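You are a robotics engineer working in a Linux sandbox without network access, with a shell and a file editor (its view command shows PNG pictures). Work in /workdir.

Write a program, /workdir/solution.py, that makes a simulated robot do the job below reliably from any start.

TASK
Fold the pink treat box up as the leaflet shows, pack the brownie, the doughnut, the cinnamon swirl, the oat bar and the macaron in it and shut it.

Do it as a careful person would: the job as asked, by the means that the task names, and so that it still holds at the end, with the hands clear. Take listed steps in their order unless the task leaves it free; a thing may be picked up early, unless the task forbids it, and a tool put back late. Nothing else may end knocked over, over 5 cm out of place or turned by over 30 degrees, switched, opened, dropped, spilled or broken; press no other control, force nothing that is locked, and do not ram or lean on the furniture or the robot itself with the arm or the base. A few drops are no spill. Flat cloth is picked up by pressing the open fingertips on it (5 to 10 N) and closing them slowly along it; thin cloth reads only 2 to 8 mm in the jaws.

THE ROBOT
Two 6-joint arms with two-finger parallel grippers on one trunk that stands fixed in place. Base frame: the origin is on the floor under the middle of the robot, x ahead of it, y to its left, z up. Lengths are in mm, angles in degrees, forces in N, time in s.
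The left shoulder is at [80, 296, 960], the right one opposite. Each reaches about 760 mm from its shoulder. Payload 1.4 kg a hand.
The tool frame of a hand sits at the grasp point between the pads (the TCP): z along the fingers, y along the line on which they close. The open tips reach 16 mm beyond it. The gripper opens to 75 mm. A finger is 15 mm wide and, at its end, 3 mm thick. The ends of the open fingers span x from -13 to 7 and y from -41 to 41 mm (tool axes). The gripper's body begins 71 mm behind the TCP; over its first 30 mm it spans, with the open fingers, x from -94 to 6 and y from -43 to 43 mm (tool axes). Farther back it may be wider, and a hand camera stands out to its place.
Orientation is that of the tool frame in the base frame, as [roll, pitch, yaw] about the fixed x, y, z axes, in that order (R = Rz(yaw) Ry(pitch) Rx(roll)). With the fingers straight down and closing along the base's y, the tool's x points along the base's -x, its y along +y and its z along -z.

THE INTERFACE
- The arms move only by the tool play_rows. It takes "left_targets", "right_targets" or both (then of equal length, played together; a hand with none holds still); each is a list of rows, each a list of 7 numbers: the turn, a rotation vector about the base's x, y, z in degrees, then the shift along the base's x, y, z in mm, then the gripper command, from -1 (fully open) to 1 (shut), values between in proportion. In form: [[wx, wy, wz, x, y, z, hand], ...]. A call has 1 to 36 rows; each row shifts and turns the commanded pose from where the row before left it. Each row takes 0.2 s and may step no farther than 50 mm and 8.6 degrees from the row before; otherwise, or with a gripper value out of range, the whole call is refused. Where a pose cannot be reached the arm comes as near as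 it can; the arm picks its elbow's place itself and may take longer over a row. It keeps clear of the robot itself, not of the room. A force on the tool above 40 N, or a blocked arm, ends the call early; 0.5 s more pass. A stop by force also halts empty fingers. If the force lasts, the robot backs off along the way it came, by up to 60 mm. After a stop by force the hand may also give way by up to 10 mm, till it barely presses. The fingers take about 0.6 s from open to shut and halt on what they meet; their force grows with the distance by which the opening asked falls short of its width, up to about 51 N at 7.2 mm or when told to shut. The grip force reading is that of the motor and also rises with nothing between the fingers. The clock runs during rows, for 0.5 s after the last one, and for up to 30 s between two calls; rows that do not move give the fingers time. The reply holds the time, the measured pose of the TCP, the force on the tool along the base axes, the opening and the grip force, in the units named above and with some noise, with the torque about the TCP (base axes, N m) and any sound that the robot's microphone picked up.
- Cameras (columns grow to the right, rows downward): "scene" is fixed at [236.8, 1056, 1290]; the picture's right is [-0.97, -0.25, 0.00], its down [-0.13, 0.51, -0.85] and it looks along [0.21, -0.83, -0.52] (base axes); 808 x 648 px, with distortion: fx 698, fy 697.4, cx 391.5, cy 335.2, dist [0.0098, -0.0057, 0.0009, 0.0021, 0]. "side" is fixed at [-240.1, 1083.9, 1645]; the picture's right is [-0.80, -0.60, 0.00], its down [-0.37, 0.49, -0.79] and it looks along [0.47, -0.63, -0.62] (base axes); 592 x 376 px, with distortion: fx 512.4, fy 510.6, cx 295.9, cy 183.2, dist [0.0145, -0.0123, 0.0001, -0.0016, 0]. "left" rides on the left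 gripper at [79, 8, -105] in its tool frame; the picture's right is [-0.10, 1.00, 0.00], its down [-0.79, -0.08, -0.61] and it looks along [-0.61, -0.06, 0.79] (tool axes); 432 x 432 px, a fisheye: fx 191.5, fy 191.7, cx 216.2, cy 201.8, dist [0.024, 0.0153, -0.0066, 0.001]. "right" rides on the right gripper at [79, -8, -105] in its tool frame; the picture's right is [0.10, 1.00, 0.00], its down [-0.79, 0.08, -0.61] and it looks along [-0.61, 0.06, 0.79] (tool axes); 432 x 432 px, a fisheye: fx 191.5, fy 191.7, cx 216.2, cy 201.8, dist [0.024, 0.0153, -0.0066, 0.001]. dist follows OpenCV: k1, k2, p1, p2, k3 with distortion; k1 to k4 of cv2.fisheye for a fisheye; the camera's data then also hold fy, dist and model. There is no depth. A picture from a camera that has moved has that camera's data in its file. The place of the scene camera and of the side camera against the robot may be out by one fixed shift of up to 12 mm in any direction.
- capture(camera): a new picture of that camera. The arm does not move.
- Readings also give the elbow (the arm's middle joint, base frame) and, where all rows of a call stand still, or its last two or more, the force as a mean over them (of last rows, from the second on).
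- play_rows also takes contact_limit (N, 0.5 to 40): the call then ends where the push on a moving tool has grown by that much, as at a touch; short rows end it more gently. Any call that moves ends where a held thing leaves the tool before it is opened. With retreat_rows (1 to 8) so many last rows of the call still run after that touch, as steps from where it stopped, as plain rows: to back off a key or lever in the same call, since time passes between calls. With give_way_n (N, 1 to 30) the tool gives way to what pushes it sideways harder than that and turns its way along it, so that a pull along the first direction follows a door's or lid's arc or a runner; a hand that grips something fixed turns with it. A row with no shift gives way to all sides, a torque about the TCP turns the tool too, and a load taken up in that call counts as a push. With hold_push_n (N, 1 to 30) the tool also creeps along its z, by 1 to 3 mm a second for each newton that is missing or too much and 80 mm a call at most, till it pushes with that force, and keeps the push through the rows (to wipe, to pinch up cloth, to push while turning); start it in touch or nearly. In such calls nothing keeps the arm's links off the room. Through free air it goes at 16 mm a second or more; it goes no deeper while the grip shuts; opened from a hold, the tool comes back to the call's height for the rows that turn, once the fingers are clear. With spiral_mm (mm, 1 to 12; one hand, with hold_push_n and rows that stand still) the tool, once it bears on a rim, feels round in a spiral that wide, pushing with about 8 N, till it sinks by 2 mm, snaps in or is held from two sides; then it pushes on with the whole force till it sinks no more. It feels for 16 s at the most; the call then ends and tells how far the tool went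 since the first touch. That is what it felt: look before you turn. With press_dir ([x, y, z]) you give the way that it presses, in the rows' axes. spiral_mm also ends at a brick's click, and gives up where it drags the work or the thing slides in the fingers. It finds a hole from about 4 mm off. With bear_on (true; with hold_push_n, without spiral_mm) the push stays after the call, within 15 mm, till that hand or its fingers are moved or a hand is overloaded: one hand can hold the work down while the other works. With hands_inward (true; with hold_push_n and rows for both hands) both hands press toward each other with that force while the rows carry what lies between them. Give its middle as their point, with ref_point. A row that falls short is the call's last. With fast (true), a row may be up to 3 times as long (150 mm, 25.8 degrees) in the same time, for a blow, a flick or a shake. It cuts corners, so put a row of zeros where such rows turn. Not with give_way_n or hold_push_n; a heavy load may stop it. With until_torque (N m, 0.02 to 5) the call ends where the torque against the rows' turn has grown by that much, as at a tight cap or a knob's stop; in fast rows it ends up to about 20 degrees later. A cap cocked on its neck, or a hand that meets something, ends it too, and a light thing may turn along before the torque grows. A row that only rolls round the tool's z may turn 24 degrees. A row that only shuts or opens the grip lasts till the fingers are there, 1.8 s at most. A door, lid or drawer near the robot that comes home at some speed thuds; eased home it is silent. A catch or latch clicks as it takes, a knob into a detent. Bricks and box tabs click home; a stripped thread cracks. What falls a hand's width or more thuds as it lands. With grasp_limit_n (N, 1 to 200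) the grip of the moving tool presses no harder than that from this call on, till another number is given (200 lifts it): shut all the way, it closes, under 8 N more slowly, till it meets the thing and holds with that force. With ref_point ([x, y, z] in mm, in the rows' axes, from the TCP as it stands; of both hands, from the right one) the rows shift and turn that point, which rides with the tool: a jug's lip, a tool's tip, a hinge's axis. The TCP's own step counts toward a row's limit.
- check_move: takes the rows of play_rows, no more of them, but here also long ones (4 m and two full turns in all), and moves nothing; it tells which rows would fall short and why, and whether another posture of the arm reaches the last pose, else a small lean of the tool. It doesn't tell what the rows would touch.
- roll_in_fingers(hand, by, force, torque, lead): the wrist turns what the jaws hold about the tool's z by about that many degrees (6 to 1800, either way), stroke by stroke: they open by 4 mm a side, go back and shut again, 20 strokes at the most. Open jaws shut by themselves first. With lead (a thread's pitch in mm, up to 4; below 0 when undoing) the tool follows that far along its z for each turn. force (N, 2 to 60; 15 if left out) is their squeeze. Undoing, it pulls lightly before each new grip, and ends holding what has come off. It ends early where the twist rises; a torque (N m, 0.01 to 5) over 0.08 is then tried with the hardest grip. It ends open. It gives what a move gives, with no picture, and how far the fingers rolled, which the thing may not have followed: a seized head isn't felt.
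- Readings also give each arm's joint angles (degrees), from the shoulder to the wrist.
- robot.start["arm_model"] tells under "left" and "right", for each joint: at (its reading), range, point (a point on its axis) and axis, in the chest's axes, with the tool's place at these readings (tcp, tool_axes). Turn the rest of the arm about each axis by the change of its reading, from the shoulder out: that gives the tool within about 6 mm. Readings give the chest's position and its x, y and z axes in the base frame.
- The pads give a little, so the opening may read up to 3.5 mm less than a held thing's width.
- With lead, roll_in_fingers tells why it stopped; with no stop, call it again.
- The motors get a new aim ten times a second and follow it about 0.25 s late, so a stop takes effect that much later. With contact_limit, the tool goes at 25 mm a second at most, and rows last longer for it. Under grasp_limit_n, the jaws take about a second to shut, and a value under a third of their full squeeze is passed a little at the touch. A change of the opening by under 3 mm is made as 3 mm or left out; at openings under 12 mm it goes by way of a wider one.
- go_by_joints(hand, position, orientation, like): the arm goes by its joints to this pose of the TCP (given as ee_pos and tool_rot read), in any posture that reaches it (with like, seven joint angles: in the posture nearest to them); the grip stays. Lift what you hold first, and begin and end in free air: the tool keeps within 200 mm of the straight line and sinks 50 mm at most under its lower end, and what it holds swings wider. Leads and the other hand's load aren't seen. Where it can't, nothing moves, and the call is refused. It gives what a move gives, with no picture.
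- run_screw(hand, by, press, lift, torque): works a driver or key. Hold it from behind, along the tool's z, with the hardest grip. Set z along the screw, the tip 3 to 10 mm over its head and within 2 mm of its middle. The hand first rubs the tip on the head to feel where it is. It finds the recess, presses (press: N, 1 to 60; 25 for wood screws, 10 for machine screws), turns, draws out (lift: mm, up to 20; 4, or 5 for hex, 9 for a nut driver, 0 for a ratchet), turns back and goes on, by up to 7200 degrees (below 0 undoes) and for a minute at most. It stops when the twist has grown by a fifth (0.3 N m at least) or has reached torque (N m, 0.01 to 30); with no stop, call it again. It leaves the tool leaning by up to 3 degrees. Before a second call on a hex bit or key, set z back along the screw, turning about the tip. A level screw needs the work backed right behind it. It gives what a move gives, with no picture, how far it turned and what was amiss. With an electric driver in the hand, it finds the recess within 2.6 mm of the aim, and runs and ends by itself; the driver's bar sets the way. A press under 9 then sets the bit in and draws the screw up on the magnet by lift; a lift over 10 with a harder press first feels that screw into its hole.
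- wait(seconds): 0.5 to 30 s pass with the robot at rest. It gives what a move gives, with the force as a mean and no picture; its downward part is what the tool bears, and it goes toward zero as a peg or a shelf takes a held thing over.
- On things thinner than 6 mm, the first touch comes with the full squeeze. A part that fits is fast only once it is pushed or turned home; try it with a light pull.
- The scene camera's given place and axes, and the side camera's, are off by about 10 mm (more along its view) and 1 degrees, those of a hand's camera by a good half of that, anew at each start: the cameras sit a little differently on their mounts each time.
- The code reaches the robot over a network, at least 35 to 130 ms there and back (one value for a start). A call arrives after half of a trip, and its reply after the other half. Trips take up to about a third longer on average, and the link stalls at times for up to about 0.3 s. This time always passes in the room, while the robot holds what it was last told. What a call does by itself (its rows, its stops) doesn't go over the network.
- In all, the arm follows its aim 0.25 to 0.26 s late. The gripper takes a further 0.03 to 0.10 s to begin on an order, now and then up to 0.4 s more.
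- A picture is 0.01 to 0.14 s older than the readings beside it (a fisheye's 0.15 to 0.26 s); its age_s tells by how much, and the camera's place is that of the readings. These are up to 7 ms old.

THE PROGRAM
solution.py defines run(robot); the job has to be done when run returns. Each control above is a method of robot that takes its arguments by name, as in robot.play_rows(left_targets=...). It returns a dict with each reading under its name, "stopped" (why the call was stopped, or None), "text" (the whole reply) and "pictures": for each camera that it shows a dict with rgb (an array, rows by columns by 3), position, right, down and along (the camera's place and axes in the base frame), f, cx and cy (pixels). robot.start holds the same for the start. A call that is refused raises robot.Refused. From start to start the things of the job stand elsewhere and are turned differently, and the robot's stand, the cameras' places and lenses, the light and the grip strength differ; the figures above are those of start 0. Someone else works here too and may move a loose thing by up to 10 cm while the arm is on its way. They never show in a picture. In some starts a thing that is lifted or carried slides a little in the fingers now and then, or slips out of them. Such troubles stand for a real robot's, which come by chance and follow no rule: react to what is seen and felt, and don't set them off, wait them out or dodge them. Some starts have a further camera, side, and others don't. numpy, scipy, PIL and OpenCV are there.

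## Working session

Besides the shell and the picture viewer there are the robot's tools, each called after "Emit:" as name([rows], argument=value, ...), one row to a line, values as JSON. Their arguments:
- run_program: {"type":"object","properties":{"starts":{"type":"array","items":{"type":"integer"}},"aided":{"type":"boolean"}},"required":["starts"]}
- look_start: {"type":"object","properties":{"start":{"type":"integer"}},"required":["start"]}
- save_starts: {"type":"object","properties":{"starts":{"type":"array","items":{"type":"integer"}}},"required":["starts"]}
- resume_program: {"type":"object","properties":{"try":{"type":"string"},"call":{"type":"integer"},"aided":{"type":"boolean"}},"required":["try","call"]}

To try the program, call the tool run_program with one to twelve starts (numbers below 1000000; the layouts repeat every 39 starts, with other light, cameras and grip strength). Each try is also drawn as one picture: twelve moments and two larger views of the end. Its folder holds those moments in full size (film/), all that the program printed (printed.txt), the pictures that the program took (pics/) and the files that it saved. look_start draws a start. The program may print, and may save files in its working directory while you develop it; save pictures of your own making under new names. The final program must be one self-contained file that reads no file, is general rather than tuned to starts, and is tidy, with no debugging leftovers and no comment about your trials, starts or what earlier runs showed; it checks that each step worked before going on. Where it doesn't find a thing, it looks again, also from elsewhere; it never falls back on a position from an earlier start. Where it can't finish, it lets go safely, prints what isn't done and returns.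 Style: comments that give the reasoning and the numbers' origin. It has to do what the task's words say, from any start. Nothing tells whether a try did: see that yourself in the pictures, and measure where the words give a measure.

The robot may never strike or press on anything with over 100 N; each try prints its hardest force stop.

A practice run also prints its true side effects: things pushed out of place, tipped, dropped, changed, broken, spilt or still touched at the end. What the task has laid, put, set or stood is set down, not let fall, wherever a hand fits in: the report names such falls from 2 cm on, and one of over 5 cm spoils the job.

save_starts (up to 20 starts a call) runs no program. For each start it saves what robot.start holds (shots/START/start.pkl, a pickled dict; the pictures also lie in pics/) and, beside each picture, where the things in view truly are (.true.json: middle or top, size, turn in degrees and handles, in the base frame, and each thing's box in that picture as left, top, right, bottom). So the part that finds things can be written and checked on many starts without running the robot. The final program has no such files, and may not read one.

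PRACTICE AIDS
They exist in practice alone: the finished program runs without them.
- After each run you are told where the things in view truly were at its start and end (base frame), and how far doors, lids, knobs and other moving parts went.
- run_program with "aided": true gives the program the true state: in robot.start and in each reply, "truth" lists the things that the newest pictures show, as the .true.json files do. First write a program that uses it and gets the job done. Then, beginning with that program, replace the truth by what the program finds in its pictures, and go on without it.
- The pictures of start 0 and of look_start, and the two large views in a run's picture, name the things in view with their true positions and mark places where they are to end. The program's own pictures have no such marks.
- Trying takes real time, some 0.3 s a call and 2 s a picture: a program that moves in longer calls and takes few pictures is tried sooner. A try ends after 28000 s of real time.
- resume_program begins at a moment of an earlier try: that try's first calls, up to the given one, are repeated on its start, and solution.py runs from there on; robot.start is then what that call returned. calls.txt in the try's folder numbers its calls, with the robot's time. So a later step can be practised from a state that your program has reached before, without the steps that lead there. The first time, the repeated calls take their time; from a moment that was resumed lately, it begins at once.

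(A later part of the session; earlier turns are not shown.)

View /workdir/runs/123_start235/film.png

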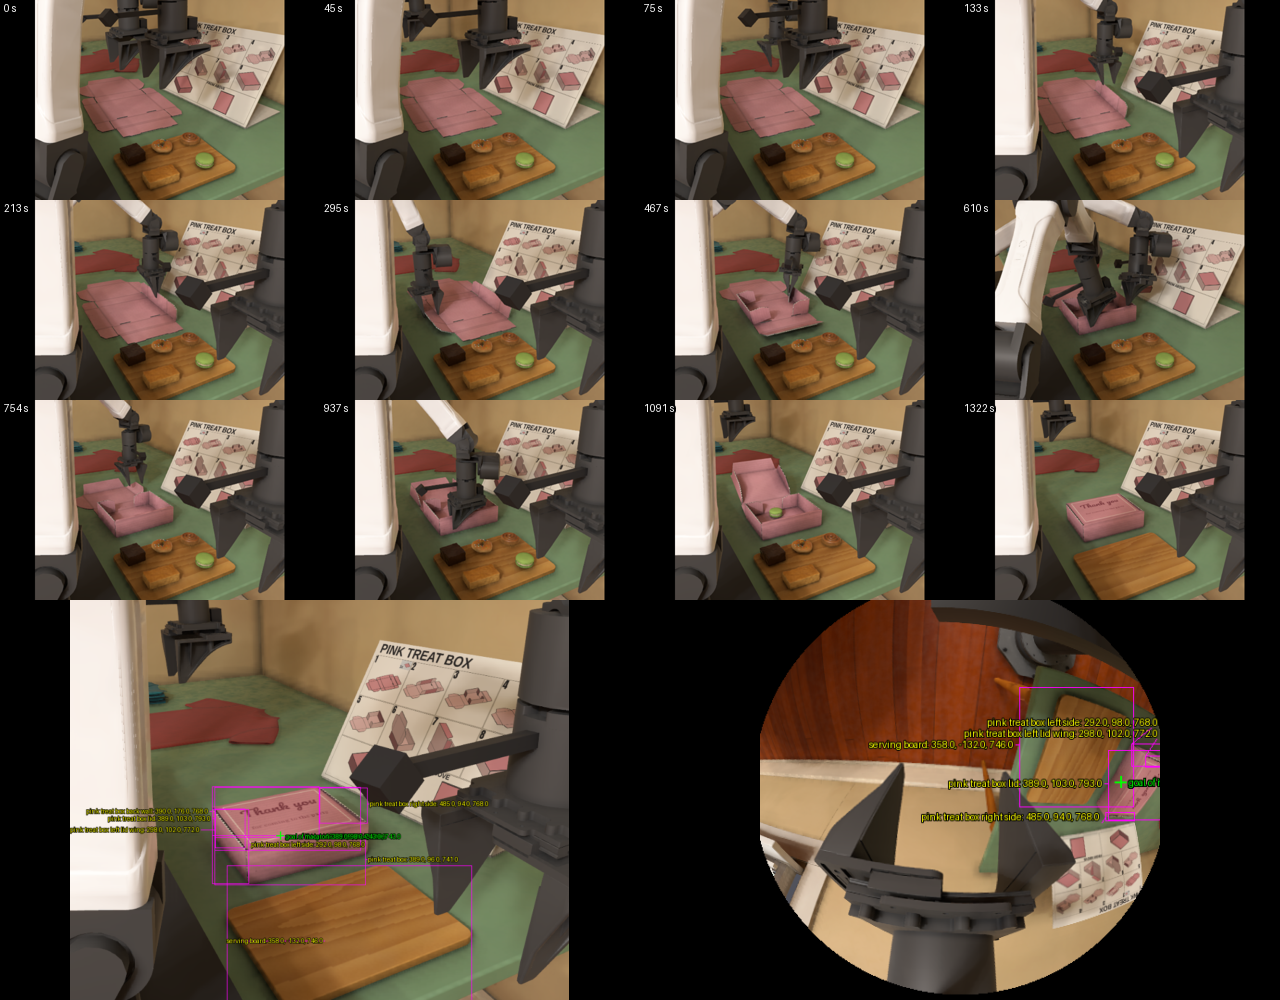

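```bash
cd /workdir && sed -n 700,1130p solution.py
```

```text
    def above(self, T, height):
        """The pose with the tips over T's at that height, as upright as the reach allows."""
        tips = np.maximum(apply(T, TIP), (-np.inf, -np.inf, TABLE + height))
        upright = Rotation.align_vectors([-EZ], [T[:3, 2]])[0].as_matrix() @ T[:3, :3]
        outward = bearing(tips - MOUNT[self.side])
        options = [tool_at(hanging(yaw, lean, outward) @ DOWN @ upright, tips)
                   for lean in range(0, 61, 5) for yaw in (0, -8, 8, -16, 16, -30, 30)]
        return max(options, key=lambda option: min(9, self.margin(option)))

    def travel(self, target, opening, height=80, pace=45, squeeze=200):
        """Up to a height over the table, across and down to the target."""
        stations = [self.now, self.above(self.now, height), self.above(target, height), target]
        way = []
        for leg, (a, b) in enumerate(zip(stations, stations[1:])):
            # Turning joint by joint never crosses a limit; the tips are kept on their line.
            qa, qb = joints(self.side, a), joints(self.side, b)
            for k in np.linspace(0, 1, int(np.abs(qb - qa).max() / 7.5) + 2)[1:]:
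                T = forward(self.side, qa + k * (qb - qa))
                off = apply((1 - k) * a + k * b - T, TIP)
                T = shift(*(np.maximum(off, 0) * EZ if leg == 1 else off)) @ T
                short = 10 - trunk_clearance(self.side, self.calibration.read(T))
                way.append((shift(np.clip(short, 0, 40) * (k < 1), 0, 0) @ T,
                            opening if leg else self.opening))
        self.follow(way, pace, 8.3, squeeze)

    def park(self):
        """Out of the way of the other arm and of the cameras."""
        rest = vec(320, 440, 950) if self.side == "left" else vec(300, -400, 930)
        if norm(apply(self.now, TIP) - rest) > 30:
            self.travel(tool_at(hanging(), rest), OPEN, 150)

    def anchor(self):
        """In free air, make the commanded pose known again: rows only ever add to it.

        A stop shifts it, and so may a long, hard push."""
        if self.side in self.link.adrift or norm((self.now - self.target)[:3, 3]) > 3:
            here = self.calibration.read(self.now)
            angles = Rotation.from_matrix(here[:3, :3]).as_euler("xyz", degrees=True)
            self.link.call("go_by_joints", hand=self.side, position=here[:3, 3].tolist(),
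                           orientation=angles.tolist(), like=self.reading("joint angles"))
            self.link.commands[self.side] = here
            self.link.adrift.discard(self.side)

    def withdraw(self):
        """Let go, back out along the fingers and move away from the other hand."""
        aside = shift(0, np.sign(MOUNT[self.side][1] - self.now[1, 3]) * 70, 0)
        for _ in range(3):
            with suppress(Stopped):
                if apply(self.now, TIP)[2] < TABLE + 110:
                    gap = OPEN if self.gap > 1 else 0
                    self.move(self.now @ shift(0, 0, -4), gap, rows=3, squeeze=200)
                    self.move(shift(0, 0, 25) @ self.now @ shift(0, 0, -45), pace=12)
                self.move(self.above(aside @ self.now, 130))
                return self.anchor()
            with suppress(Stopped):
                self.anchor()



# ----------------------------------------------------------------- keeping track of the box

class Box:
    """What is known of the box: where it stands and how far its hinges are bent."""

    def __init__(self, link, place):
        self.link, self.pose, self.angles = link, place, dict(FLAT)
        self.ranges, self.cameras = {}, {}

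    def expect(self, hinges):
        """Tell what a move should have left hinges at, and their bounds: {name: (at, low, high)}."""
        self.angles.update({name: hinge[0] for name, hinge in hinges.items()})
        self.ranges = {name: hinge[1:] for name, hinge in hinges.items()}

    def check(self, name, least):
        if self.angles[name] < least:
            raise Stopped(f"the {name} stands at only {self.angles[name]:.0f} degrees")
        self.ranges = {}

    @property
    def place(self):
        return place_of(self.pose)

    def register(self, camera):
        """Correct a fixed camera's pose by the flat blank, which the left hand has measured."""
        view = self.link.capture(camera)
        near = fit_area([view], self.pose, FLAT, {})[0]
        seen = view.fit_outline(near, FLAT, (1, 1, 1, 15, 15, 15), {}, (8, 5, 3, 3))[0]
        view.pose = self.cameras[camera] = self.pose @ inv(seen) @ view.pose
        return view

    def fixed_views(self):
        views = [self.link.capture(camera) for camera in self.cameras]
        for view, T in zip(views, self.cameras.values()):
            view.pose = T
        return views

    def search(self, view):
        """Find the box anew, in a hand's view and those of the fixed cameras."""
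        views = [view, *self.fixed_views()]
        fits = [fit_area(views, self.pose @ planar(0, 0, yaw), self.angles, self.ranges)
                for yaw in (0, -35, 35)]
        self.pose, self.angles, _ = max(fits, key=lambda fit: fit[2])

    def look(self, arm):
        """Measure the box from a hand.  Gives how far it has moved at the fingertips."""
        view, tips = arm.view(), apply(arm.now, TIP)
        before = apply(inv(self.pose), tips)
        for last in (False, True):
            seen, angles, count = view.track(self.pose, self.angles, self.ranges)
            if view.agreement(seen, angles) > 0.85:
                break
            if last:
                raise Stopped("the box does not look as it should")
            self.search(view)
        local = apply(inv(seen), tips)
        moved = norm((local - before)[:2])
        if count > 50 or moved > 12:                # a view with few edges can only confirm
            # The box stands level; what tilt the fit has is taken out about the fingertips.
            self.pose = planar(*tips[:2], yaw_of(seen), TABLE) @ shift(*-local[:2], 0)
        self.angles = angles
        return moved

    def approach(self, arm, target, opening, height=80):
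        """Go to target(), a pose near the box, looking on the way: it may have been moved."""
        for _ in range(3):
            if arm.margin(target()) < -6:
                raise Stopped("the box is out of reach")
            arm.travel(arm.above(target(), height), opening, height)
            arm.anchor()
            if self.look(arm) < 25:
                arm.travel(target(), opening, height)
                if self.look(arm) < 12:
                    return
        raise Stopped("the box does not stay in its place")


class Room:
    """Where on the table the box may go."""

    CELL = 5

    def __init__(self, views, blank):
        """The first of the views is that of the parked left hand."""
        grids = [top_view(view, np.maximum(view.table, view.pink * view.silhouette(blank, FLAT)),
                          TABLE, self.CELL) for view in views]
        _, x, y = grids[0]
        free = np.uint8(np.max([grid[0] for grid in grids], axis=0) > 0.5)
        free = cv2.morphologyEx(free, cv2.MORPH_CLOSE, np.ones((5, 5)))
        # From elsewhere than over the near edge, its green face would pass for part of the top.
        self.corner, self.edge = vec(x[0, 0], y[0, 0]), x[0, np.argmax(grids[0][0].mean(axis=0) > 0.3)]
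        free[x < self.edge + 10] = 1                # card may stand out over the near edge
        self.clearance = self.CELL * (cv2.distanceTransform(free, cv2.DIST_L2, 3)
                                      - cv2.distanceTransform(1 - free, cv2.DIST_L2, 3))

    def crowding(self, places, angles):
        """For each (x, y, yaw) of the box, by how much it falls short of 20 mm of clearance."""
        if angles["front wall"] > 40:               # it then stands over the board and the treats
            angles = {**angles, "front wall": 85}
        outline = np.concatenate([apply(T, CORNERS[n]) for n, T in panel_poses(angles).items()])
        points = np.array([apply(planar(*place), outline)[:, :2] for place in places])
        return (20 - sample(self.clearance, (points - self.corner) / self.CELL).min(axis=1)).clip(0)

    def place(self, angles, least_y, spot=None):
        """A free (x, y, yaw) near the right arm, with the whole base on the table.

        Between x = 370 and 405 the left arm reaches all hinges.  Given a spot of the blank, it is
        one where a fingertip can be pressed on the table there instead: past the table's edge,
        and past x = 280, for nearer to the trunk the force readings are too coarse."""
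        xs = np.maximum(np.arange(370, 406 if spot is None else 476, 5), self.edge + 108)
        ys = np.arange(least_y, 340, 10)
        places = np.array(list(itertools.product(xs, ys, (0, -5, 5, -10))))
        cost = np.abs(places - (385, least_y, 0)) @ (0.2, 0.15, 0.5) + self.crowding(places, angles)
        if spot is not None:
            out = vec(*(apply(planar(*place), spot)[0] for place in places))
            cost += 2 * (max(280, self.edge + 20) - out).clip(0)
        return places[np.argmin(cost)]

    def route(self, start, goal, angles):
        """Places from start to goal, bowed aside as far as is needed to miss the other things."""
        k = np.linspace(0, 1, 13)[:, None]
        routes = {(x, y, 0): start + k * (goal - start) + 4 * k * (1 - k) * (x, y, 0)
                  for x in (0, -20, 20) for y in (0, -20, 20, 40, 60)}
        return routes[min(routes, key=lambda bow: norm(bow) / 10
                          + norm(self.crowding(routes[bow], angles)))]


# ------------------------------------------------------------------------- folding a flap

PAD = vec(-3, 0, 16)                # the middle of the fingers' ends, which span x = -13 to 7
ONE_LAYER = (1.2, 5)                # bounds of the opening with card in the jaws; it reads 2.4


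class Hinge:
    """Poses for one arm in the upright plane across a hinge of the box.

    u runs outward from the hinge and z up from the table.  The jaws close along u.  lean swings
    the fingers outward in that plane; cant swings them sideways, which only serves the reach.
    The hand's way round and its cant are chosen so that the given (lean, u, z) are in reach."""

    def __init__(self, box, arm, point, leaves, needed, cants=(0,)):
        self.box, self.arm, self.frame = box, arm, planar(*point, leaves)

        def ease(choice):
            self.way_round, self.cant = choice
            return min(8, *(arm.margin(self.at(*n)) for n in needed)) - abs(self.cant) / 10

        self.ease = ease(max(itertools.product((1, -1), cants), key=ease))

    def inner(self, gap):
        """The tip of the finger on the box's side, in the tool frame."""
        return TIP + EY * self.way_round * (gap / 2 + 1)

    def outer(self, gap):
        return TIP - EY * self.way_round * gap / 2

    def at(self, lean, u, z, point=TIP, press=0.0, pull=0.0):
        """The pose with that point of the tool at (u, z), pressing down and pulling inward."""
        R = turn(EY, -lean) @ turn(EX, self.cant) @ hanging(90 * self.way_round)
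        frame = self.box.pose @ self.frame
        # The links bend by 0.2 mm per newton, which the joints do not show.
        T = frame @ tool_at(R, (u, 0, z - 0.2 * press), point)
        force = frame[:3, :3] @ (-pull, 0, -press)
        return loaded(self.arm.side, T, force, point) if press or pull else T

    def where(self, point):
        """(u, z) of a point of the tool."""
        return apply(inv(self.box.pose @ self.frame) @ self.arm.now, point)[::2]

    def approach(self, lean, u, z, point, opening, height=80):
        self.box.approach(self.arm, lambda: self.at(lean, u, z, point), opening, height)


class Flap(Hinge):
    """A panel that lies on the table, and the hand that folds it up."""

    # Where on its hinge each flap is worked, and how wide it is there.
    SPOTS = {"right side": (96.5, 0, 53.5), "left side": (-96.5, 0, 53.5),
             "inner wall": (-20, -139, 51.5), "flap": (0, 280, 44),
             "right wing": (92, 215, 45), "left wing": (-92, 215, 45)}

    def __init__(self, box, arm, name):
        self.name, (*point, self.width) = name, self.SPOTS[name]
        super().__init__(box, arm, point, PANELS[name][2],
                         [(-6, 25, 25), (46, 15, 22), (47, -25, 25), (0, 0, 45)])

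    @property
    def angle(self):
        return self.box.angles[self.name]

    @property
    def edge(self):
        return apply(self.frame, (self.width, 0, 0))

    def expect(self, angle, low, high):
        self.box.expect({self.name: (angle, low, high)})

    def stroke(self, top, squeeze, height):
        """Bend the flap up by about top degrees; tells whether its edge was held to the end.

        One fingertip pins the card just inside the hinge, the other pad bites on the flap's cut
        edge, and the hand rolls over the pinning tip."""
        arm, width, gap = self.arm, self.width, self.width + 10
        outer = self.outer(gap)
        self.approach(-6, width + 5, 25, outer, gap, height)
        while top > 32 and arm.margin(self.at(top, -15, CARD, self.inner(width))) < 3:
            top -= 1
        arm.follow([(self.at(-6, width + u, z, outer), gap)
                    for u, z in ((5, 4), (5, -0.7), (-6, -0.7))], pace=6)
        # That has nudged the blank along, so its edge is now known to lie at the fingertip.
        nudged = shift(min(0, self.where(outer)[0] - width + 0.5), 0, 0)
        self.box.pose = self.box.pose @ self.frame @ nudged @ inv(self.frame)
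        press = 3
        for pull in (2, 5, 6):
            press = arm.trim(press, 27)
            arm.move(self.at(-3.5, width - 1, 0, outer, press, pull), pace=6)
        u = self.where(self.inner(gap))[0]
        arm.move(self.at(-2.5, u + 3, CARD, self.inner(gap - 3), press, 6), gap - 25, rows=3,
                 twirl=2, squeeze=squeeze)
        pin = self.inner(arm.gap)
        u = self.where(pin)[0]
        for leans in np.array_split(np.arange(0, top + 1, 2.3), top // 15):
            press = arm.trim(press, 26 if leans[0] < 30 else 19)
            arm.follow([(self.at(lean, u, CARD, pin, press, 6), gap - 25) for lean in leans],
                       twirl=5)
        held, gap = arm.reading("gripper_force") > 6, arm.gap
        u, z = self.where(self.inner(gap))
        z = max(CARD, z)
        arm.follow([(self.at(top, u, z, self.inner(gap), 4), gap + 3)]
                   + [(self.at(top, u - back, z + up, self.inner(gap + wider), press), gap + wider)
                      for wider, back, up, press in ((8, 0, 0, 2), (14, 0, 1, 0), (20, 3, 5, 0),
                                                     (20, 5, 12, 0))], pace=12)
        return held

    def lift(self):
        """Raise the flap's edge far enough for a finger to get behind it."""
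        height = 80
        for _ in range(6):
            fresh = self.angle < 5          # an unbroken crease lets the edge slip early anyway
            try:
                held = self.stroke(*((32, 15) if fresh else (46, 20)), height) and not fresh
                height = 30
            except Stopped as why:
                if "force" not in str(why):
                    raise
                self.arm.withdraw()
                held, height = False, 80
            self.expect(28 if held else 14, 5, 40)
            self.box.look(self.arm)
            if not fresh and self.angle > (16 if held else 22):
                return
        raise Stopped(f"the {self.name} does not come up")

    def pinch(self):
        """Shut the jaws on the raised flap while rising, which levers it upright."""
        arm, width, angle = self.arm, self.width, self.angle
        edge_u, edge_z = width * polar(angle) + (0, CARD / 2)
        depth = min(24, edge_z - 5)                 # how far up the outer pad the edge lies
        gap, z = max(30, edge_u + 14), edge_z - depth
        self.approach(0, edge_u + 7, edge_z + 2 if angle < 40 else width + 12, self.outer(gap), gap,
                      25 if angle < 40 else 80)
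        self.expect(max(angle, 45), 0, 95)
        arm.move(self.at(0, edge_u + 7, z, self.outer(gap)))
        angles = np.arange(angle, 91)
        spans = (depth * cos(angles) + CARD) / sin(angles)  # the jaws' opening at each angle
        way = []
        for span in np.r_[np.arange(spans[0], 6, -4), CARD]:
            a = np.interp(-span, -spans, angles)
            # At first the hinge is pressed on the table, whose friction helps the edge to bite.
            u, z = width * polar(a) + (CARD / 2, np.interp(a, (35, 65), (-1.5, 2.5)) - depth)
            way += [(self.at(0, u, z, self.outer(span)), span - 4 if span > 15 else 0)] * 2
        arm.follow(way[:1] * 2, pace=4, squeeze=25)
        arm.follow(way, pace=8)
        arm.check_grip(self.name, *ONE_LAYER)

    def overfold(self, top, seconds):
        """Turn the held flap about its hinge to top degrees, let the crease set, and let go."""
        arm, hinge = self.arm, TIP + EZ * (self.where(TIP)[1] - CARD)
        u = self.where(hinge)[0]
        arm.follow([(self.at(lean, u, CARD / 2, hinge), 0) for lean in np.linspace(0, top - 90, 9)])
        arm.check_grip(self.name, *ONE_LAYER)
        if seconds:
            arm.link.wait(seconds)
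        arm.follow([(self.at(lean, u, 2, hinge), 0) for lean in np.linspace(top - 90, -3, 8)]
                   + [(self.at(-3, u, z, hinge), 40) for z in (2, 2, 45)], twirl=8.3, squeeze=200)
        # A crease keeps 0.51 of its greatest angle, and 0.59 if that was held for 6 s.
        self.expect(top * (0.51 + 0.033 * seconds ** 0.5), 20, 95)
        self.box.look(arm)

    def flatten(self, top):
        """Press the standing flap far over: one finger pins its parent, the other one pushes."""
        arm, width, start, press = self.arm, self.width, self.angle, 16
        pin = self.inner(OPEN)
        self.approach(0, -42, width + 15, pin, OPEN, width + 15)
        arm.follow([(self.at(1, -42, 8, pin), OPEN)]
                   + [(self.at(2, -42, CARD, pin, k * press), OPEN) for k in (0, 0.4, 0.7, 1)],
                   pace=12)
        u = self.where(pin)[0]

        def pushing(angle):
            touch = 22 * polar(angle) + CARD / 2 * polar(angle - 90) - (u, CARD / 2)
            edge = touch + (width - 22) * polar(angle)
            lean = bearing(touch) * np.clip(0.1 + (angle - start) / 40, 0.1, 1)
            gap = min(OPEN, touch @ polar(lean) - 2, edge @ polar(lean) - 2)
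            return loaded(arm.side, self.at(lean, u, CARD, self.inner(gap), press),
                          EZ * min(0, 7 * cos(angle)), self.outer(gap)), gap

        self.expect(90, 50, 110)
        arm.follow([pushing(angle) for angle in np.linspace(start, top, 28)], squeeze=18)
        arm.link.wait(6)
        arm.follow([pushing(angle) for angle in np.linspace(top, start, 16)]
                   + [(self.at(2, u, CARD, pin, k * press), OPEN) for k in (0.6, 0.3, 0)]
                   + [(self.at(0, u, width + 25, pin), OPEN)])
        self.box.look(arm)


def fold_ear(box, arm, name):
    """Take an ear by its upper edge and swing it far in, pressing the box down meanwhile."""
    side, (sx, sy) = PANELS[name][0], np.sign(PANELS[name][1])
    top = 155                                       # springs back to about 85

    def grip(angle, way_round, up=0.0, wall=84.0):
        along, inward = way_round * EY, -sx * EX
        R = np.column_stack([along, np.cross(inward, along), inward])
        # The fingers widen toward their -x, and have to miss the side wall at the end.
        spot = (sx * (124.5 + up), sy * (126.7 if way_round == sy else 115.7), CARD / 2)
        ear = panel_poses({**FLAT, side: 84, name: angle})[name]
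        return box.pose @ shift(sx * 40 * (cos(wall) - cos(84)), 0, 0) @ ear @ tool_at(R, spot, PAD)

    def pressed(angle):
        return loaded(arm.side, grip(angle, way), -EZ * np.interp(angle, (20, 90), (7, 10)), 0 * EZ)

    way = max((1, -1), key=lambda w: min(arm.margin(grip(angle, w))
                                         for angle in np.linspace(0, top, 12)))
    box.approach(arm, lambda: grip(box.angles[name], way, 40, box.angles[side]), 40)
    start = box.angles[name]
    arm.follow([(grip(start, way, 0, box.angles[side]), 40), (grip(start, way), 0)], squeeze=30)
    arm.check_grip(name, *ONE_LAYER)
    box.expect({name: (85, 0, 95), side: (box.angles[side], 65, 90)})
    arm.follow([(pressed(angle), 0) for angle in np.linspace(start, top, 21)], twirl=8.3)
    arm.check_grip(name, *ONE_LAYER)
    arm.link.wait(3)
    arm.follow([(grip(angle, way), 0) for angle in np.linspace(top, 88, 9)]
               + [(grip(88, way, up), 30) for up in (0, 0, 55)], twirl=8.3, squeeze=200)
    box.look(arm)


# ---------------------------------------------------------------- the front and back walls

CANTS = (0, 5, 10, 15, 20, 25, 30, 35)
THREE_LAYERS = (6, 12)              # the double wall with an ear in it reads 8.2 mm in the jaws


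def pin_base(box, arm):
    """Hold the box down in the middle of its base, with the hand leaning toward the lid."""
    def spot(z):
        return box.pose @ tool_at(hanging(0, 25, -90), (5, 15, z))

    box.approach(arm, lambda: spot(60), 0, 115)
    arm.follow([(spot(8), 0)] + [(loaded(arm.side, spot(CARD - 0.2 * press), -press * EZ), 0)
                                 for press in np.linspace(0, 18, 5)], pace=12)


def on_inner_wall(front, inner, r=38):
    """(u, z) of a point r along the inner wall, from the two walls' angles to the table."""
    return 60 * polar(front) + r * polar(inner) + (0, CARD / 2)


def raise_front_wall(box, arm):
    """Reach under the inner wall's raised edge and swing the front wall up."""
    hinge = Hinge(box, arm, (-10, -79), -90, [(-15, 122, 7), (-35, -20, 90)], CANTS)
    tip = hinge.inner(0) - 3 * EX
```

```bash
cd /workdir && sed -n 1130,1480p solution.py
```

```text
    tip = hinge.inner(0) - 3 * EX
    low = 6 + 10 * sin(hinge.cant)
    hinge.approach(-15, 122, 45, tip, 0)
    box.expect({"front wall": (49, 0, 54), "inner wall": (25, 0, 35)})
    arm.follow([(hinge.at(*spot, tip), 0) for spot in
                ((-15, 121, low), (-30, 101, low), (-35, 92, 22), (-35, 68, 32))], pace=10)
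    arc = [r * polar(a) for a, r in ((35, 74), (45, 74), (55, 75), (65, 82), (75, 88), (85, 91),
                                     (95, 91), (105, 88), (112, 85))]
    arm.follow([(hinge.at(-35, *p, tip), 0) for p in arc])
    arm.link.wait(3)
    back = [on_inner_wall(*angles) for angles in ((80, 128), (65, 104), (50, 80), (35, 50))]
    arm.follow([(hinge.at(-35, *p, tip), 0) for p in back + [(95, 75)]], pace=15)
    box.look(arm)


def roll_inner_wall(hinge):
    """Push the inner wall up, over the ears and down, and pinch it against the front wall."""
    box, arm = hinge.box, hinge.arm
    front, bend = box.angles["front wall"], box.angles["wall top"] + box.angles["inner wall"]

    def pushing(lean, front, inner, gap, force):
        """The inner fingertip pushing square on the inner wall."""
        return hinge.at(lean, *on_inner_wall(front, inner), hinge.inner(gap), -force * cos(inner),
                        force * sin(inner)), gap

    if bend < 70:
        hinge.approach(-35, *(on_inner_wall(front, front + bend) + 22 * polar(front + bend - 90)),
                       hinge.inner(0), 0, 115)
        # The creases are alike, so the inner wall bends about half as far as the front wall.  The
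        # jaws open on the way, so that the outer finger comes down outside.
        way = [pushing(lean, f, f + max(bend, b), gap, force) for lean, f, b, gap, force in (
            (-35, front, 0, 0, 0), (-35, 60, 35, 0, 1), (-35, 70, 40, 0, 1.5), (-30, 80, 50, 0, 2),
            (-20, 87, 63, 20, 2), (-10, 88, 84, 60, 4), (0, 88, 102, 70, 6)) if f >= front]
    else:
        # Rolled once before, it lies too flat for that: the outer finger raises the front wall.
        outer = hinge.outer(41)
        hinge.approach(-40, *(48 * polar(front) + (22, 0)), outer, 41, 115)
        way = [(hinge.at(lean, *(48 * polar(f) + (2, 0)), outer), 41)
               for lean, f in ((-40, front), (-40, 70), (-30, 82), (-15, 90))]
        way.append(pushing(0, 90, 200, 41, 6))
    # What the walls spring back to if they have to be let go.
    box.expect({"front wall": (51, 25, 92), "wall top": (28, 5, 40), "inner wall": (74, 15, 95)})
    arm.follow(way, pace=6, twirl=4)
    for _ in range(22):                             # the creases yield slowly
        u, z = hinge.where(hinge.inner(arm.gap))
        inner = 180 + bearing((-u - 2, 60 - z))
        if inner > 242:
            break
        u, z = (-2, 60) + 38 * polar(inner + 2)
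        gap = min(70, 25 - u)
        force = (box.pose @ hinge.frame)[:3, :3] @ (-8 * sin(inner), 0, 20 * cos(inner))
        arm.move(loaded(arm.side, hinge.at(0, u, z, hinge.inner(gap)), force, hinge.inner(gap)),
                 gap, rows=10, pace=6, twirl=4)
    if inner < 235:
        raise Stopped("the inner wall does not go down")
    arm.move(hinge.at(0, -11, 22), 28, rows=6, pace=6, twirl=4)
    for squeeze in (200, 200, 16):
        for u, gap in ((-6, 18), (-3, 0)):
            arm.move(hinge.at(0, u, 17), gap, rows=6, pace=6, twirl=4, squeeze=squeeze)
        arm.check_grip("double wall", *THREE_LAYERS)
        # Enough to keep the tabs over their slots against the creases' 9 N; much more would hold
        # the inner wall up.  The jaws may leave out so small a change, and then grip anew.
        arm.move(hinge.at(0, -3, 19), rows=3, squeeze=16)
        if arm.reading("gripper_force") < 28:
            break


def let_front_wall_go(hinge):
    """Leave along the inner wall's arc, since it springs open unless its tabs are in."""
    hinge.arm.follow([(hinge.at(0, *spot, hinge.inner(gap)), gap) for *spot, gap in (
        (-13, 22, 20), (-20, 26, 36), (-30, 35, 60), (-38, 55, OPEN), (-32, 75, OPEN),
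        (-20, 95, OPEN), (-10, 125, OPEN))], pace=12, squeeze=200)


def press_wall_top(box, arm, x, y, holder=None):
    """Press the rolled front wall down, so that its tabs go into the slots of the base.

    The hand that holds it, at the hinge holder, helps.  Tells whether the fingers stayed on top."""
    def spot(z, lean):
        return box.pose @ tool_at(turn(EY, lean[0]) @ hanging(-90, lean[1], -90), (x, y, z), PAD)

    def pressing(press):
        return loaded(arm.side, spot(60 - press / 4, lean), -press * EZ, PAD), 0

    # Away from the other hand as far as it can, and else upright.
    lean = max(itertools.product(np.linspace(x / 5, 0, 4), (0, 6, 12, 18)),
               key=lambda lean: min(5, arm.margin(spot(78, lean))))
    box.approach(arm, lambda: spot(78, lean), 0, 85)
    press = 20
    arm.follow([pressing(p) for p in np.linspace(0, press, 14)], pace=8)
    for helping in (5, 10, 15, 18, 18):
        on_top = apply(arm.now, PAD)[2] > TABLE + 45
        if on_top:
            press = arm.trim(press, 31)             # the tabs go home at about 29 N
            arm.follow([pressing(press)] * 6, pace=3, twirl=1)
            if holder:
                holder.arm.move(holder.at(0, -3, 19, press=helping), rows=3, pace=4, twirl=2)
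    if holder:
        holder.arm.move(holder.at(0, *holder.where(TIP), press=3), pace=6, twirl=3)
    arm.follow([pressing(press / 2), pressing(0)] * int(on_top) + [(spot(85, lean), 0)], pace=10)
    arm.link.adrift.update(MOUNT)
    return on_top


def crease_back_wall(box, arm):
    """Tip the box up by its front wall: the table holds the lid, so the back wall's hinge bends."""
    top = 72

    def held(angle, height=14):
        return angle, *(154.7 * polar(angle) + (height - CARD / 2) * polar(angle + 90)
                        + (0, CARD / 2))

    hinge = Hinge(box, arm, (-55, 79), -90, [held(a) for a in np.linspace(0, top, 7)], CANTS)
    hinge.approach(*held(0, 75), TIP, 35, 85)
    arm.follow([(hinge.at(*held(0)), gap) for gap in (35, 0)], squeeze=40)
    arm.check_grip("front wall", *THREE_LAYERS)
    arm.follow([(hinge.at(*held(angle)), 0) for angle in np.linspace(0, top, 17)])
    arm.link.wait(4)
    arm.follow([(hinge.at(*held(angle)), 0) for angle in np.linspace(top, 0, 15)]
               + [(hinge.at(*held(0, height)), 35) for height in (14, 14, 14, 85)])
    box.angles["back wall"] = 28



# ----------------------------------------------------------------------- finding the treats

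BOARD, BOARD_HEIGHT = vec(95, 125), 12.0            # half sizes and thickness of the serving board
# Half sizes (one for what is round), height, the heights between which it shows its own colour,
# and its place in the box: the round ones at the back, which is filled first.
TREATS = {"macaron": ((21.5,), 24, (4, 20), (0, 41)),
          "cinnamon swirl": ((26,), 22, (6, 16), (54, 35)),
          "doughnut": ((26,), 23, (8, 16), (-54, 35)),
          "oat bar": ((37.5, 20), 22, (22,), (34, -25)),
          "brownie": ((25, 25), 28, (0, 28), (-45, -25))}
SHADED = {"oat bar": (0, 22), "brownie": (28,)}     # the heights that show in the box instead
# Logs of red/green, blue/green, brightness and grain, less those of the board: their means and
# spreads as measured in pictures.  A thing with several looks has several rows.
COLOURS = [
    ("brownie", (0.01, 0.30, -0.85, 0.37), (0.073, 0.18, 0.17, 0.64)),
    ("brownie", (-0.14, 0.53, -0.65, 0.10), (0.055, 0.08, 0.15, 0.6)),
    ("doughnut", (0.07, -0.02, 0.08, 0.72), (0.036, 0.08, 0.18, 0.37)),
    ("doughnut", (-0.05, 0.20, 0.18, 0.93), (0.057, 0.1, 0.18, 0.35)),
    ("cinnamon swirl", (0.08, 0.05, -0.22, 0.74), (0.056, 0.11, 0.16, 0.39)),
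    ("oat bar", (0.06, -0.14, 0.07, -0.03), (0.026, 0.08, 0.1, 0.45)),
    ("macaron", (-0.53, 0.02, 0.25, 0.10), (0.038, 0.057, 0.12, 0.64)),
    ("board", (0.00, -0.01, 0.00, -0.20), (0.012, 0.024, 0.067, 0.29)),
    ("board", (0.02, -0.06, -0.23, 0.46), (0.047, 0.094, 0.16, 0.41)),
    ("board", (-0.02, 0.05, 0.10, -0.24), (0.015, 0.028, 0.072, 0.35)),
    ("table", (-0.56, 0.40, 0.03, -0.74), (0.025, 0.038, 0.16, 0.63)),
    ("card", (0.00, 0.69, 0.29, -0.56), (0.045, 0.053, 0.17, 0.75)),
    ("card", (0.11, 0.58, -0.50, 0.70), (0.055, 0.12, 0.2, 0.75)),
    ("robot", (-0.32, 0.66, -0.55, -0.16), (0.032, 0.061, 0.22, 0.76)),
    ("unknown", (-0.1, 0.2, -0.1, 0.5), (0.3, 0.4, 0.6, 1))]

# What a treat passes for in a slanting view, with the light's sheen on it.
LOOKALIKE = {"cinnamon swirl": "doughnut", "doughnut": "cinnamon swirl", "oat bar": "doughnut"}


def footprint(half, z=0.0):
    """Outline of a disc (one half size) or a rectangle (two)."""
    if len(half) == 1:
        return np.array([(*half[0] * polar(angle), z) for angle in range(0, 360, 20)])
    return edge_points(symmetric(half * vec(1, -1), half), 15, 0)[0] + z * EZ


def distance(beyond):
    """Least signed distance of points from a block, given how far each lies beyond its faces."""
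    return (norm(beyond.clip(0)) + beyond.max(axis=-1).clip(None, 0)).min(axis=-1)


@functools.cache
def finger(gap, side):
    """Points on one finger in the tool frame; it widens toward the hand's body."""
    return np.array([(x, side * (gap / 2 + y), 16 - up)
                     for up in range(0, 89, 8) for y in (0, finger_thickness(up))
                     for x in np.linspace(7, -np.interp(up, (0, 25, 45, 60, 70),
                                                        (12, 26, 42, 62, 94)), 5)])


class Treat:
    """A treat, and where it was last seen."""

    def __init__(self, name):
        self.half, self.height, coloured, self.slot = TREATS[name]
        self.name, self.width, self.pose = name, 2 * self.half[-1], None
        self.opening = OPEN                         # of the jaws, as they come down to it
        # The blurred rim does not count for its colour.
        self.hull, self.shaded = (np.concatenate([footprint(0.93 * vec(*self.half), z) for z in zs])
                                  for zs in (coloured, SHADED.get(name, coloured)))
        self.symmetry = 15 if len(self.half) == 1 else 90 if np.ptp(self.half) == 0 else 180
        self.turns = np.array([planar(0, 0, yaw) for yaw in range(0, 360, self.symmetry)])

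    def distance(self, points):
        p = apply(inv(self.pose), points)
        across = np.abs(p[..., :2]) if len(self.half) == 2 else norm(p[..., None, :2])
        return distance(np.concatenate([across - self.half, p[..., 2:] - self.height], axis=-1))


class Sight:
    """A hand camera's view with, for each thing, the chance that a pixel shows it."""

    def __init__(self, arm, ignored=()):
        self.view = view = arm.view()
        self.lost = None
        light = np.log(view.rgb.sum(axis=2))
        colour = cv2.GaussianBlur(np.dstack([view.red, view.blue, light]), (0, 0), 1)
        self.slope = np.hypot(*map(norm, np.gradient(colour, axis=(0, 1))))
        grain = cv2.medianBlur(np.uint8(np.minimum(1000 * self.slope, 255)), 9)
        colour = np.dstack([colour, np.log(np.float32(grain) + 5)])
        # The oat bar differs from the board by less than the light on the board varies, so each
        # pixel is compared with the plain wood around it.
        self.wood = wood = (view.blue < -0.45) & (np.abs(view.red) < 0.13)
        colour -= np.median(colour[wood], axis=0) if wood.sum() > 8000 else (0, -0.7, 0.6, 3)
        for limits in ((0.12, 0.25, 0.5, 0.4), (0.04, 0.09, 0.2, 0.4)):
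            plain = np.float32((np.abs(colour) < limits).all(axis=2))
            colour -= (cv2.blur(colour * plain[..., None], (121, 121))
                       / (cv2.blur(plain, (121, 121)) + 0.03)[..., None])
        odds = {}
        for name, mean, spread in COLOURS:              # Student's t with 8 degrees of freedom
            squares = np.float32(((colour - mean) / spread) ** 2).sum(axis=2)
            odds[name] = odds.get(name, 0) + (1 + squares / 8) ** -6 / float(np.prod(spread))
        self.fingers = sum(self.mask(arm.now, finger(arm.gap, side)) for side in (1, -1))
        self.clear = self.beside(ignored)
        self.chance = {name: self.clear * odds[name] / sum(odds.values()) for name in odds}

    def beside(self, treats):
        """The pixels that show neither the fingers nor one of these treats."""
        hidden = self.fingers + sum(self.mask(t.pose, np.r_[t.hull, t.shaded]) for t in treats)
        return cv2.dilate(hidden, np.ones((5, 5))) == 0

    def alike(self, treat):
        return self.chance[treat.name] + self.chance.get(LOOKALIKE.get(treat.name), 0)

    def inside(self, box, lost):
        """Take whatever is not card in the box for the treat that was lost on its way there.

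        In that shade the treats look much alike, but all are greener than the card."""
        rim = np.int32(self.view.project(apply(box @ shift(0, 8, 0), footprint((92, 80), 54))))
        within = cv2.fillPoly(np.zeros(self.clear.shape, np.uint8), [rim], 1) * self.clear > 0
        tint = cv2.GaussianBlur(self.view.red + self.view.blue, (0, 0), 1)[within]
        food = soft_step((-0.16 - tint) / 0.04)
        for name, chance in self.chance.items():
            chance[within] = {lost.name: food, "card": 1 - food}.get(name, 0)
        self.lost = lost
        return self

    def mask(self, T, points):
        hull = cv2.convexHull(np.int32(16 * self.view.project(apply(T, points))))
        return cv2.fillConvexPoly(np.zeros(self.slope.shape, np.uint8), hull, 1, shift=4)

    def covers(self, treat, T):
        """Whether a treat at T would lie within the lens's circle and not behind the hand."""
        pixels = self.view.project(apply(T, treat.hull)) - [self.view.data[k] for k in ("cx", "cy")]
        return (norm(pixels).max() < 205 and pixels[:, 1].max() < 30
                and self.fingers[self.mask(T, treat.hull) > 0].mean() < 0.05)

    def search(self, image, half, height, yaws, region):
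        """(x, y, yaw) at which a footprint covers the most of an image within a region."""
        image = np.float32(image * self.mask(shift(0, 0, height), region * (1, 1, 0)))
        return match([self.view], [image], height, 4, [footprint(half)], yaws)[0]

    def fit(self, treat, place, z):
        """A treat's pose near a place, by colour and outline.

        Also gives the shares of its outline that show it, and it or its lookalike."""
        hull = treat.shaded if np.isclose(z, TABLE + CARD) else treat.hull
        own, alike = self.chance[treat.name], self.alike(treat)
        inside = alike - 0.4 * (sum(self.chance.values()) - self.chance["robot"])
        outline = 10 * self.slope.clip(0, 0.08) - 0.5

        def score(place):
            mask = self.mask(planar(*place, z), hull)
            rim = cv2.morphologyEx(mask, cv2.MORPH_GRADIENT, np.ones((3, 3)))
            return inside[mask > 0].sum() + outline[rim > 0].sum()

        T = planar(*climb(score, place, (4, 4, 6 * (len(treat.half) - 1)), 4)[0], z)
        mask = self.mask(T, hull) > 0
        return T, *(image[mask].sum() / (mask.sum() + 100) for image in (own, alike))


# -------------------------------------------------------------------------------- packing

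GRASP = vec(-3, 0, 6)               # where between the pads a treat's middle is held
GENTLE = 4                          # N; soft food keeps a dent from about 7 N on
FIRST = operator.itemgetter(0)


def reach(arm, T):
    """An arm's least margin on its way down to a pose."""
    return min(arm.margin(shift(0, 0, z) @ T) for z in (0, 40, 85))


class Packer:
    """Finds the treats and carries them into the box."""

    def __init__(self, box, room, left, right):
        self.box, self.room, self.arms = box, room, (right, left)
        self.waiting = [Treat(name) for name in TREATS]
        self.packed = {}                            # treat: its pose in the box's frame
        self.lost = []                              # those that have slipped, in order
        self.shunned = []                           # poses at which a hand has been stopped
        self.board = box.pose @ shift(40, -250, 0)  # until it is seen: the table before the box

    def in_box(self, place):
        return (np.abs(apply(inv(self.box.pose), (*place[:2], 0))[:2]) < (96.5, 79)).all()

    def level(self, place):
        """Height of what a treat at that place lies on."""
        on_board = (np.abs(apply(inv(self.board), (*place[:2], 0))[:2]) < BOARD).all()
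        return TABLE + (CARD if self.in_box(place) else BOARD_HEIGHT * on_board)

    def around(self, T, half):
        return np.maximum(apply(T, footprint(half)), (self.room.edge, -np.inf, 0))

    def fallen(self, treat):
        return treat.pose is not None and self.in_box(treat.pose[:2, 3])

    def update(self, sight, treats, region=None):
        """Note where treats show, and give those that do.  Unknown ones are sought in the region."""
        seen = []
        for treat in itertools.filterfalse(self.fallen, treats):
            T, shown = treat.pose, False
            if T is not None:
                T, _, share = sight.fit(treat, place_of(T), T[2, 3])
                shown = share > 0.45 and apart(T, treat.pose) < 18
            if not shown and (T is not None or region is not None):
                # Where all the others are known, a further lookalike can only be this treat.
                others = self.others(treat)
                last = T is None and len(others) == len(TREATS) - 1
                image = sight.alike(treat) * sight.beside(others) if last else sight.chance[treat.name]
                place = sight.search(image, treat.half, TABLE + 25, range(0, treat.symmetry, 15),
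                                     region if T is None else self.around(treat.pose, (150,)))
                T, share, alike = sight.fit(treat, place, self.level(place))
                shown = (share > 0.55 and sight.lost is treat if self.in_box(place)
                         else share > 0.27 or last and alike > 0.5)
            if shown and sight.covers(treat, T):
                treat.pose = T
                treat.opening = min(OPEN, treat.width + (12 if self.fallen(treat) else 24))
                seen.append(treat)
        return seen

    def sight(self, arm):
        return Sight(arm, [treat for treat in self.others(None) if treat in self.packed])

    def look_down(self, T):
        """Look at a place from 30 cm above it, with the right hand unless it is out of reach.

        An arm jams at full stretch, so what neither reaches is looked at from farther back."""
        def options():
            for back, arm, lean in itertools.product(range(0, 301, 50), self.arms,
                                                     (0, 8, -8, 16, -16, 24, 32)):
```

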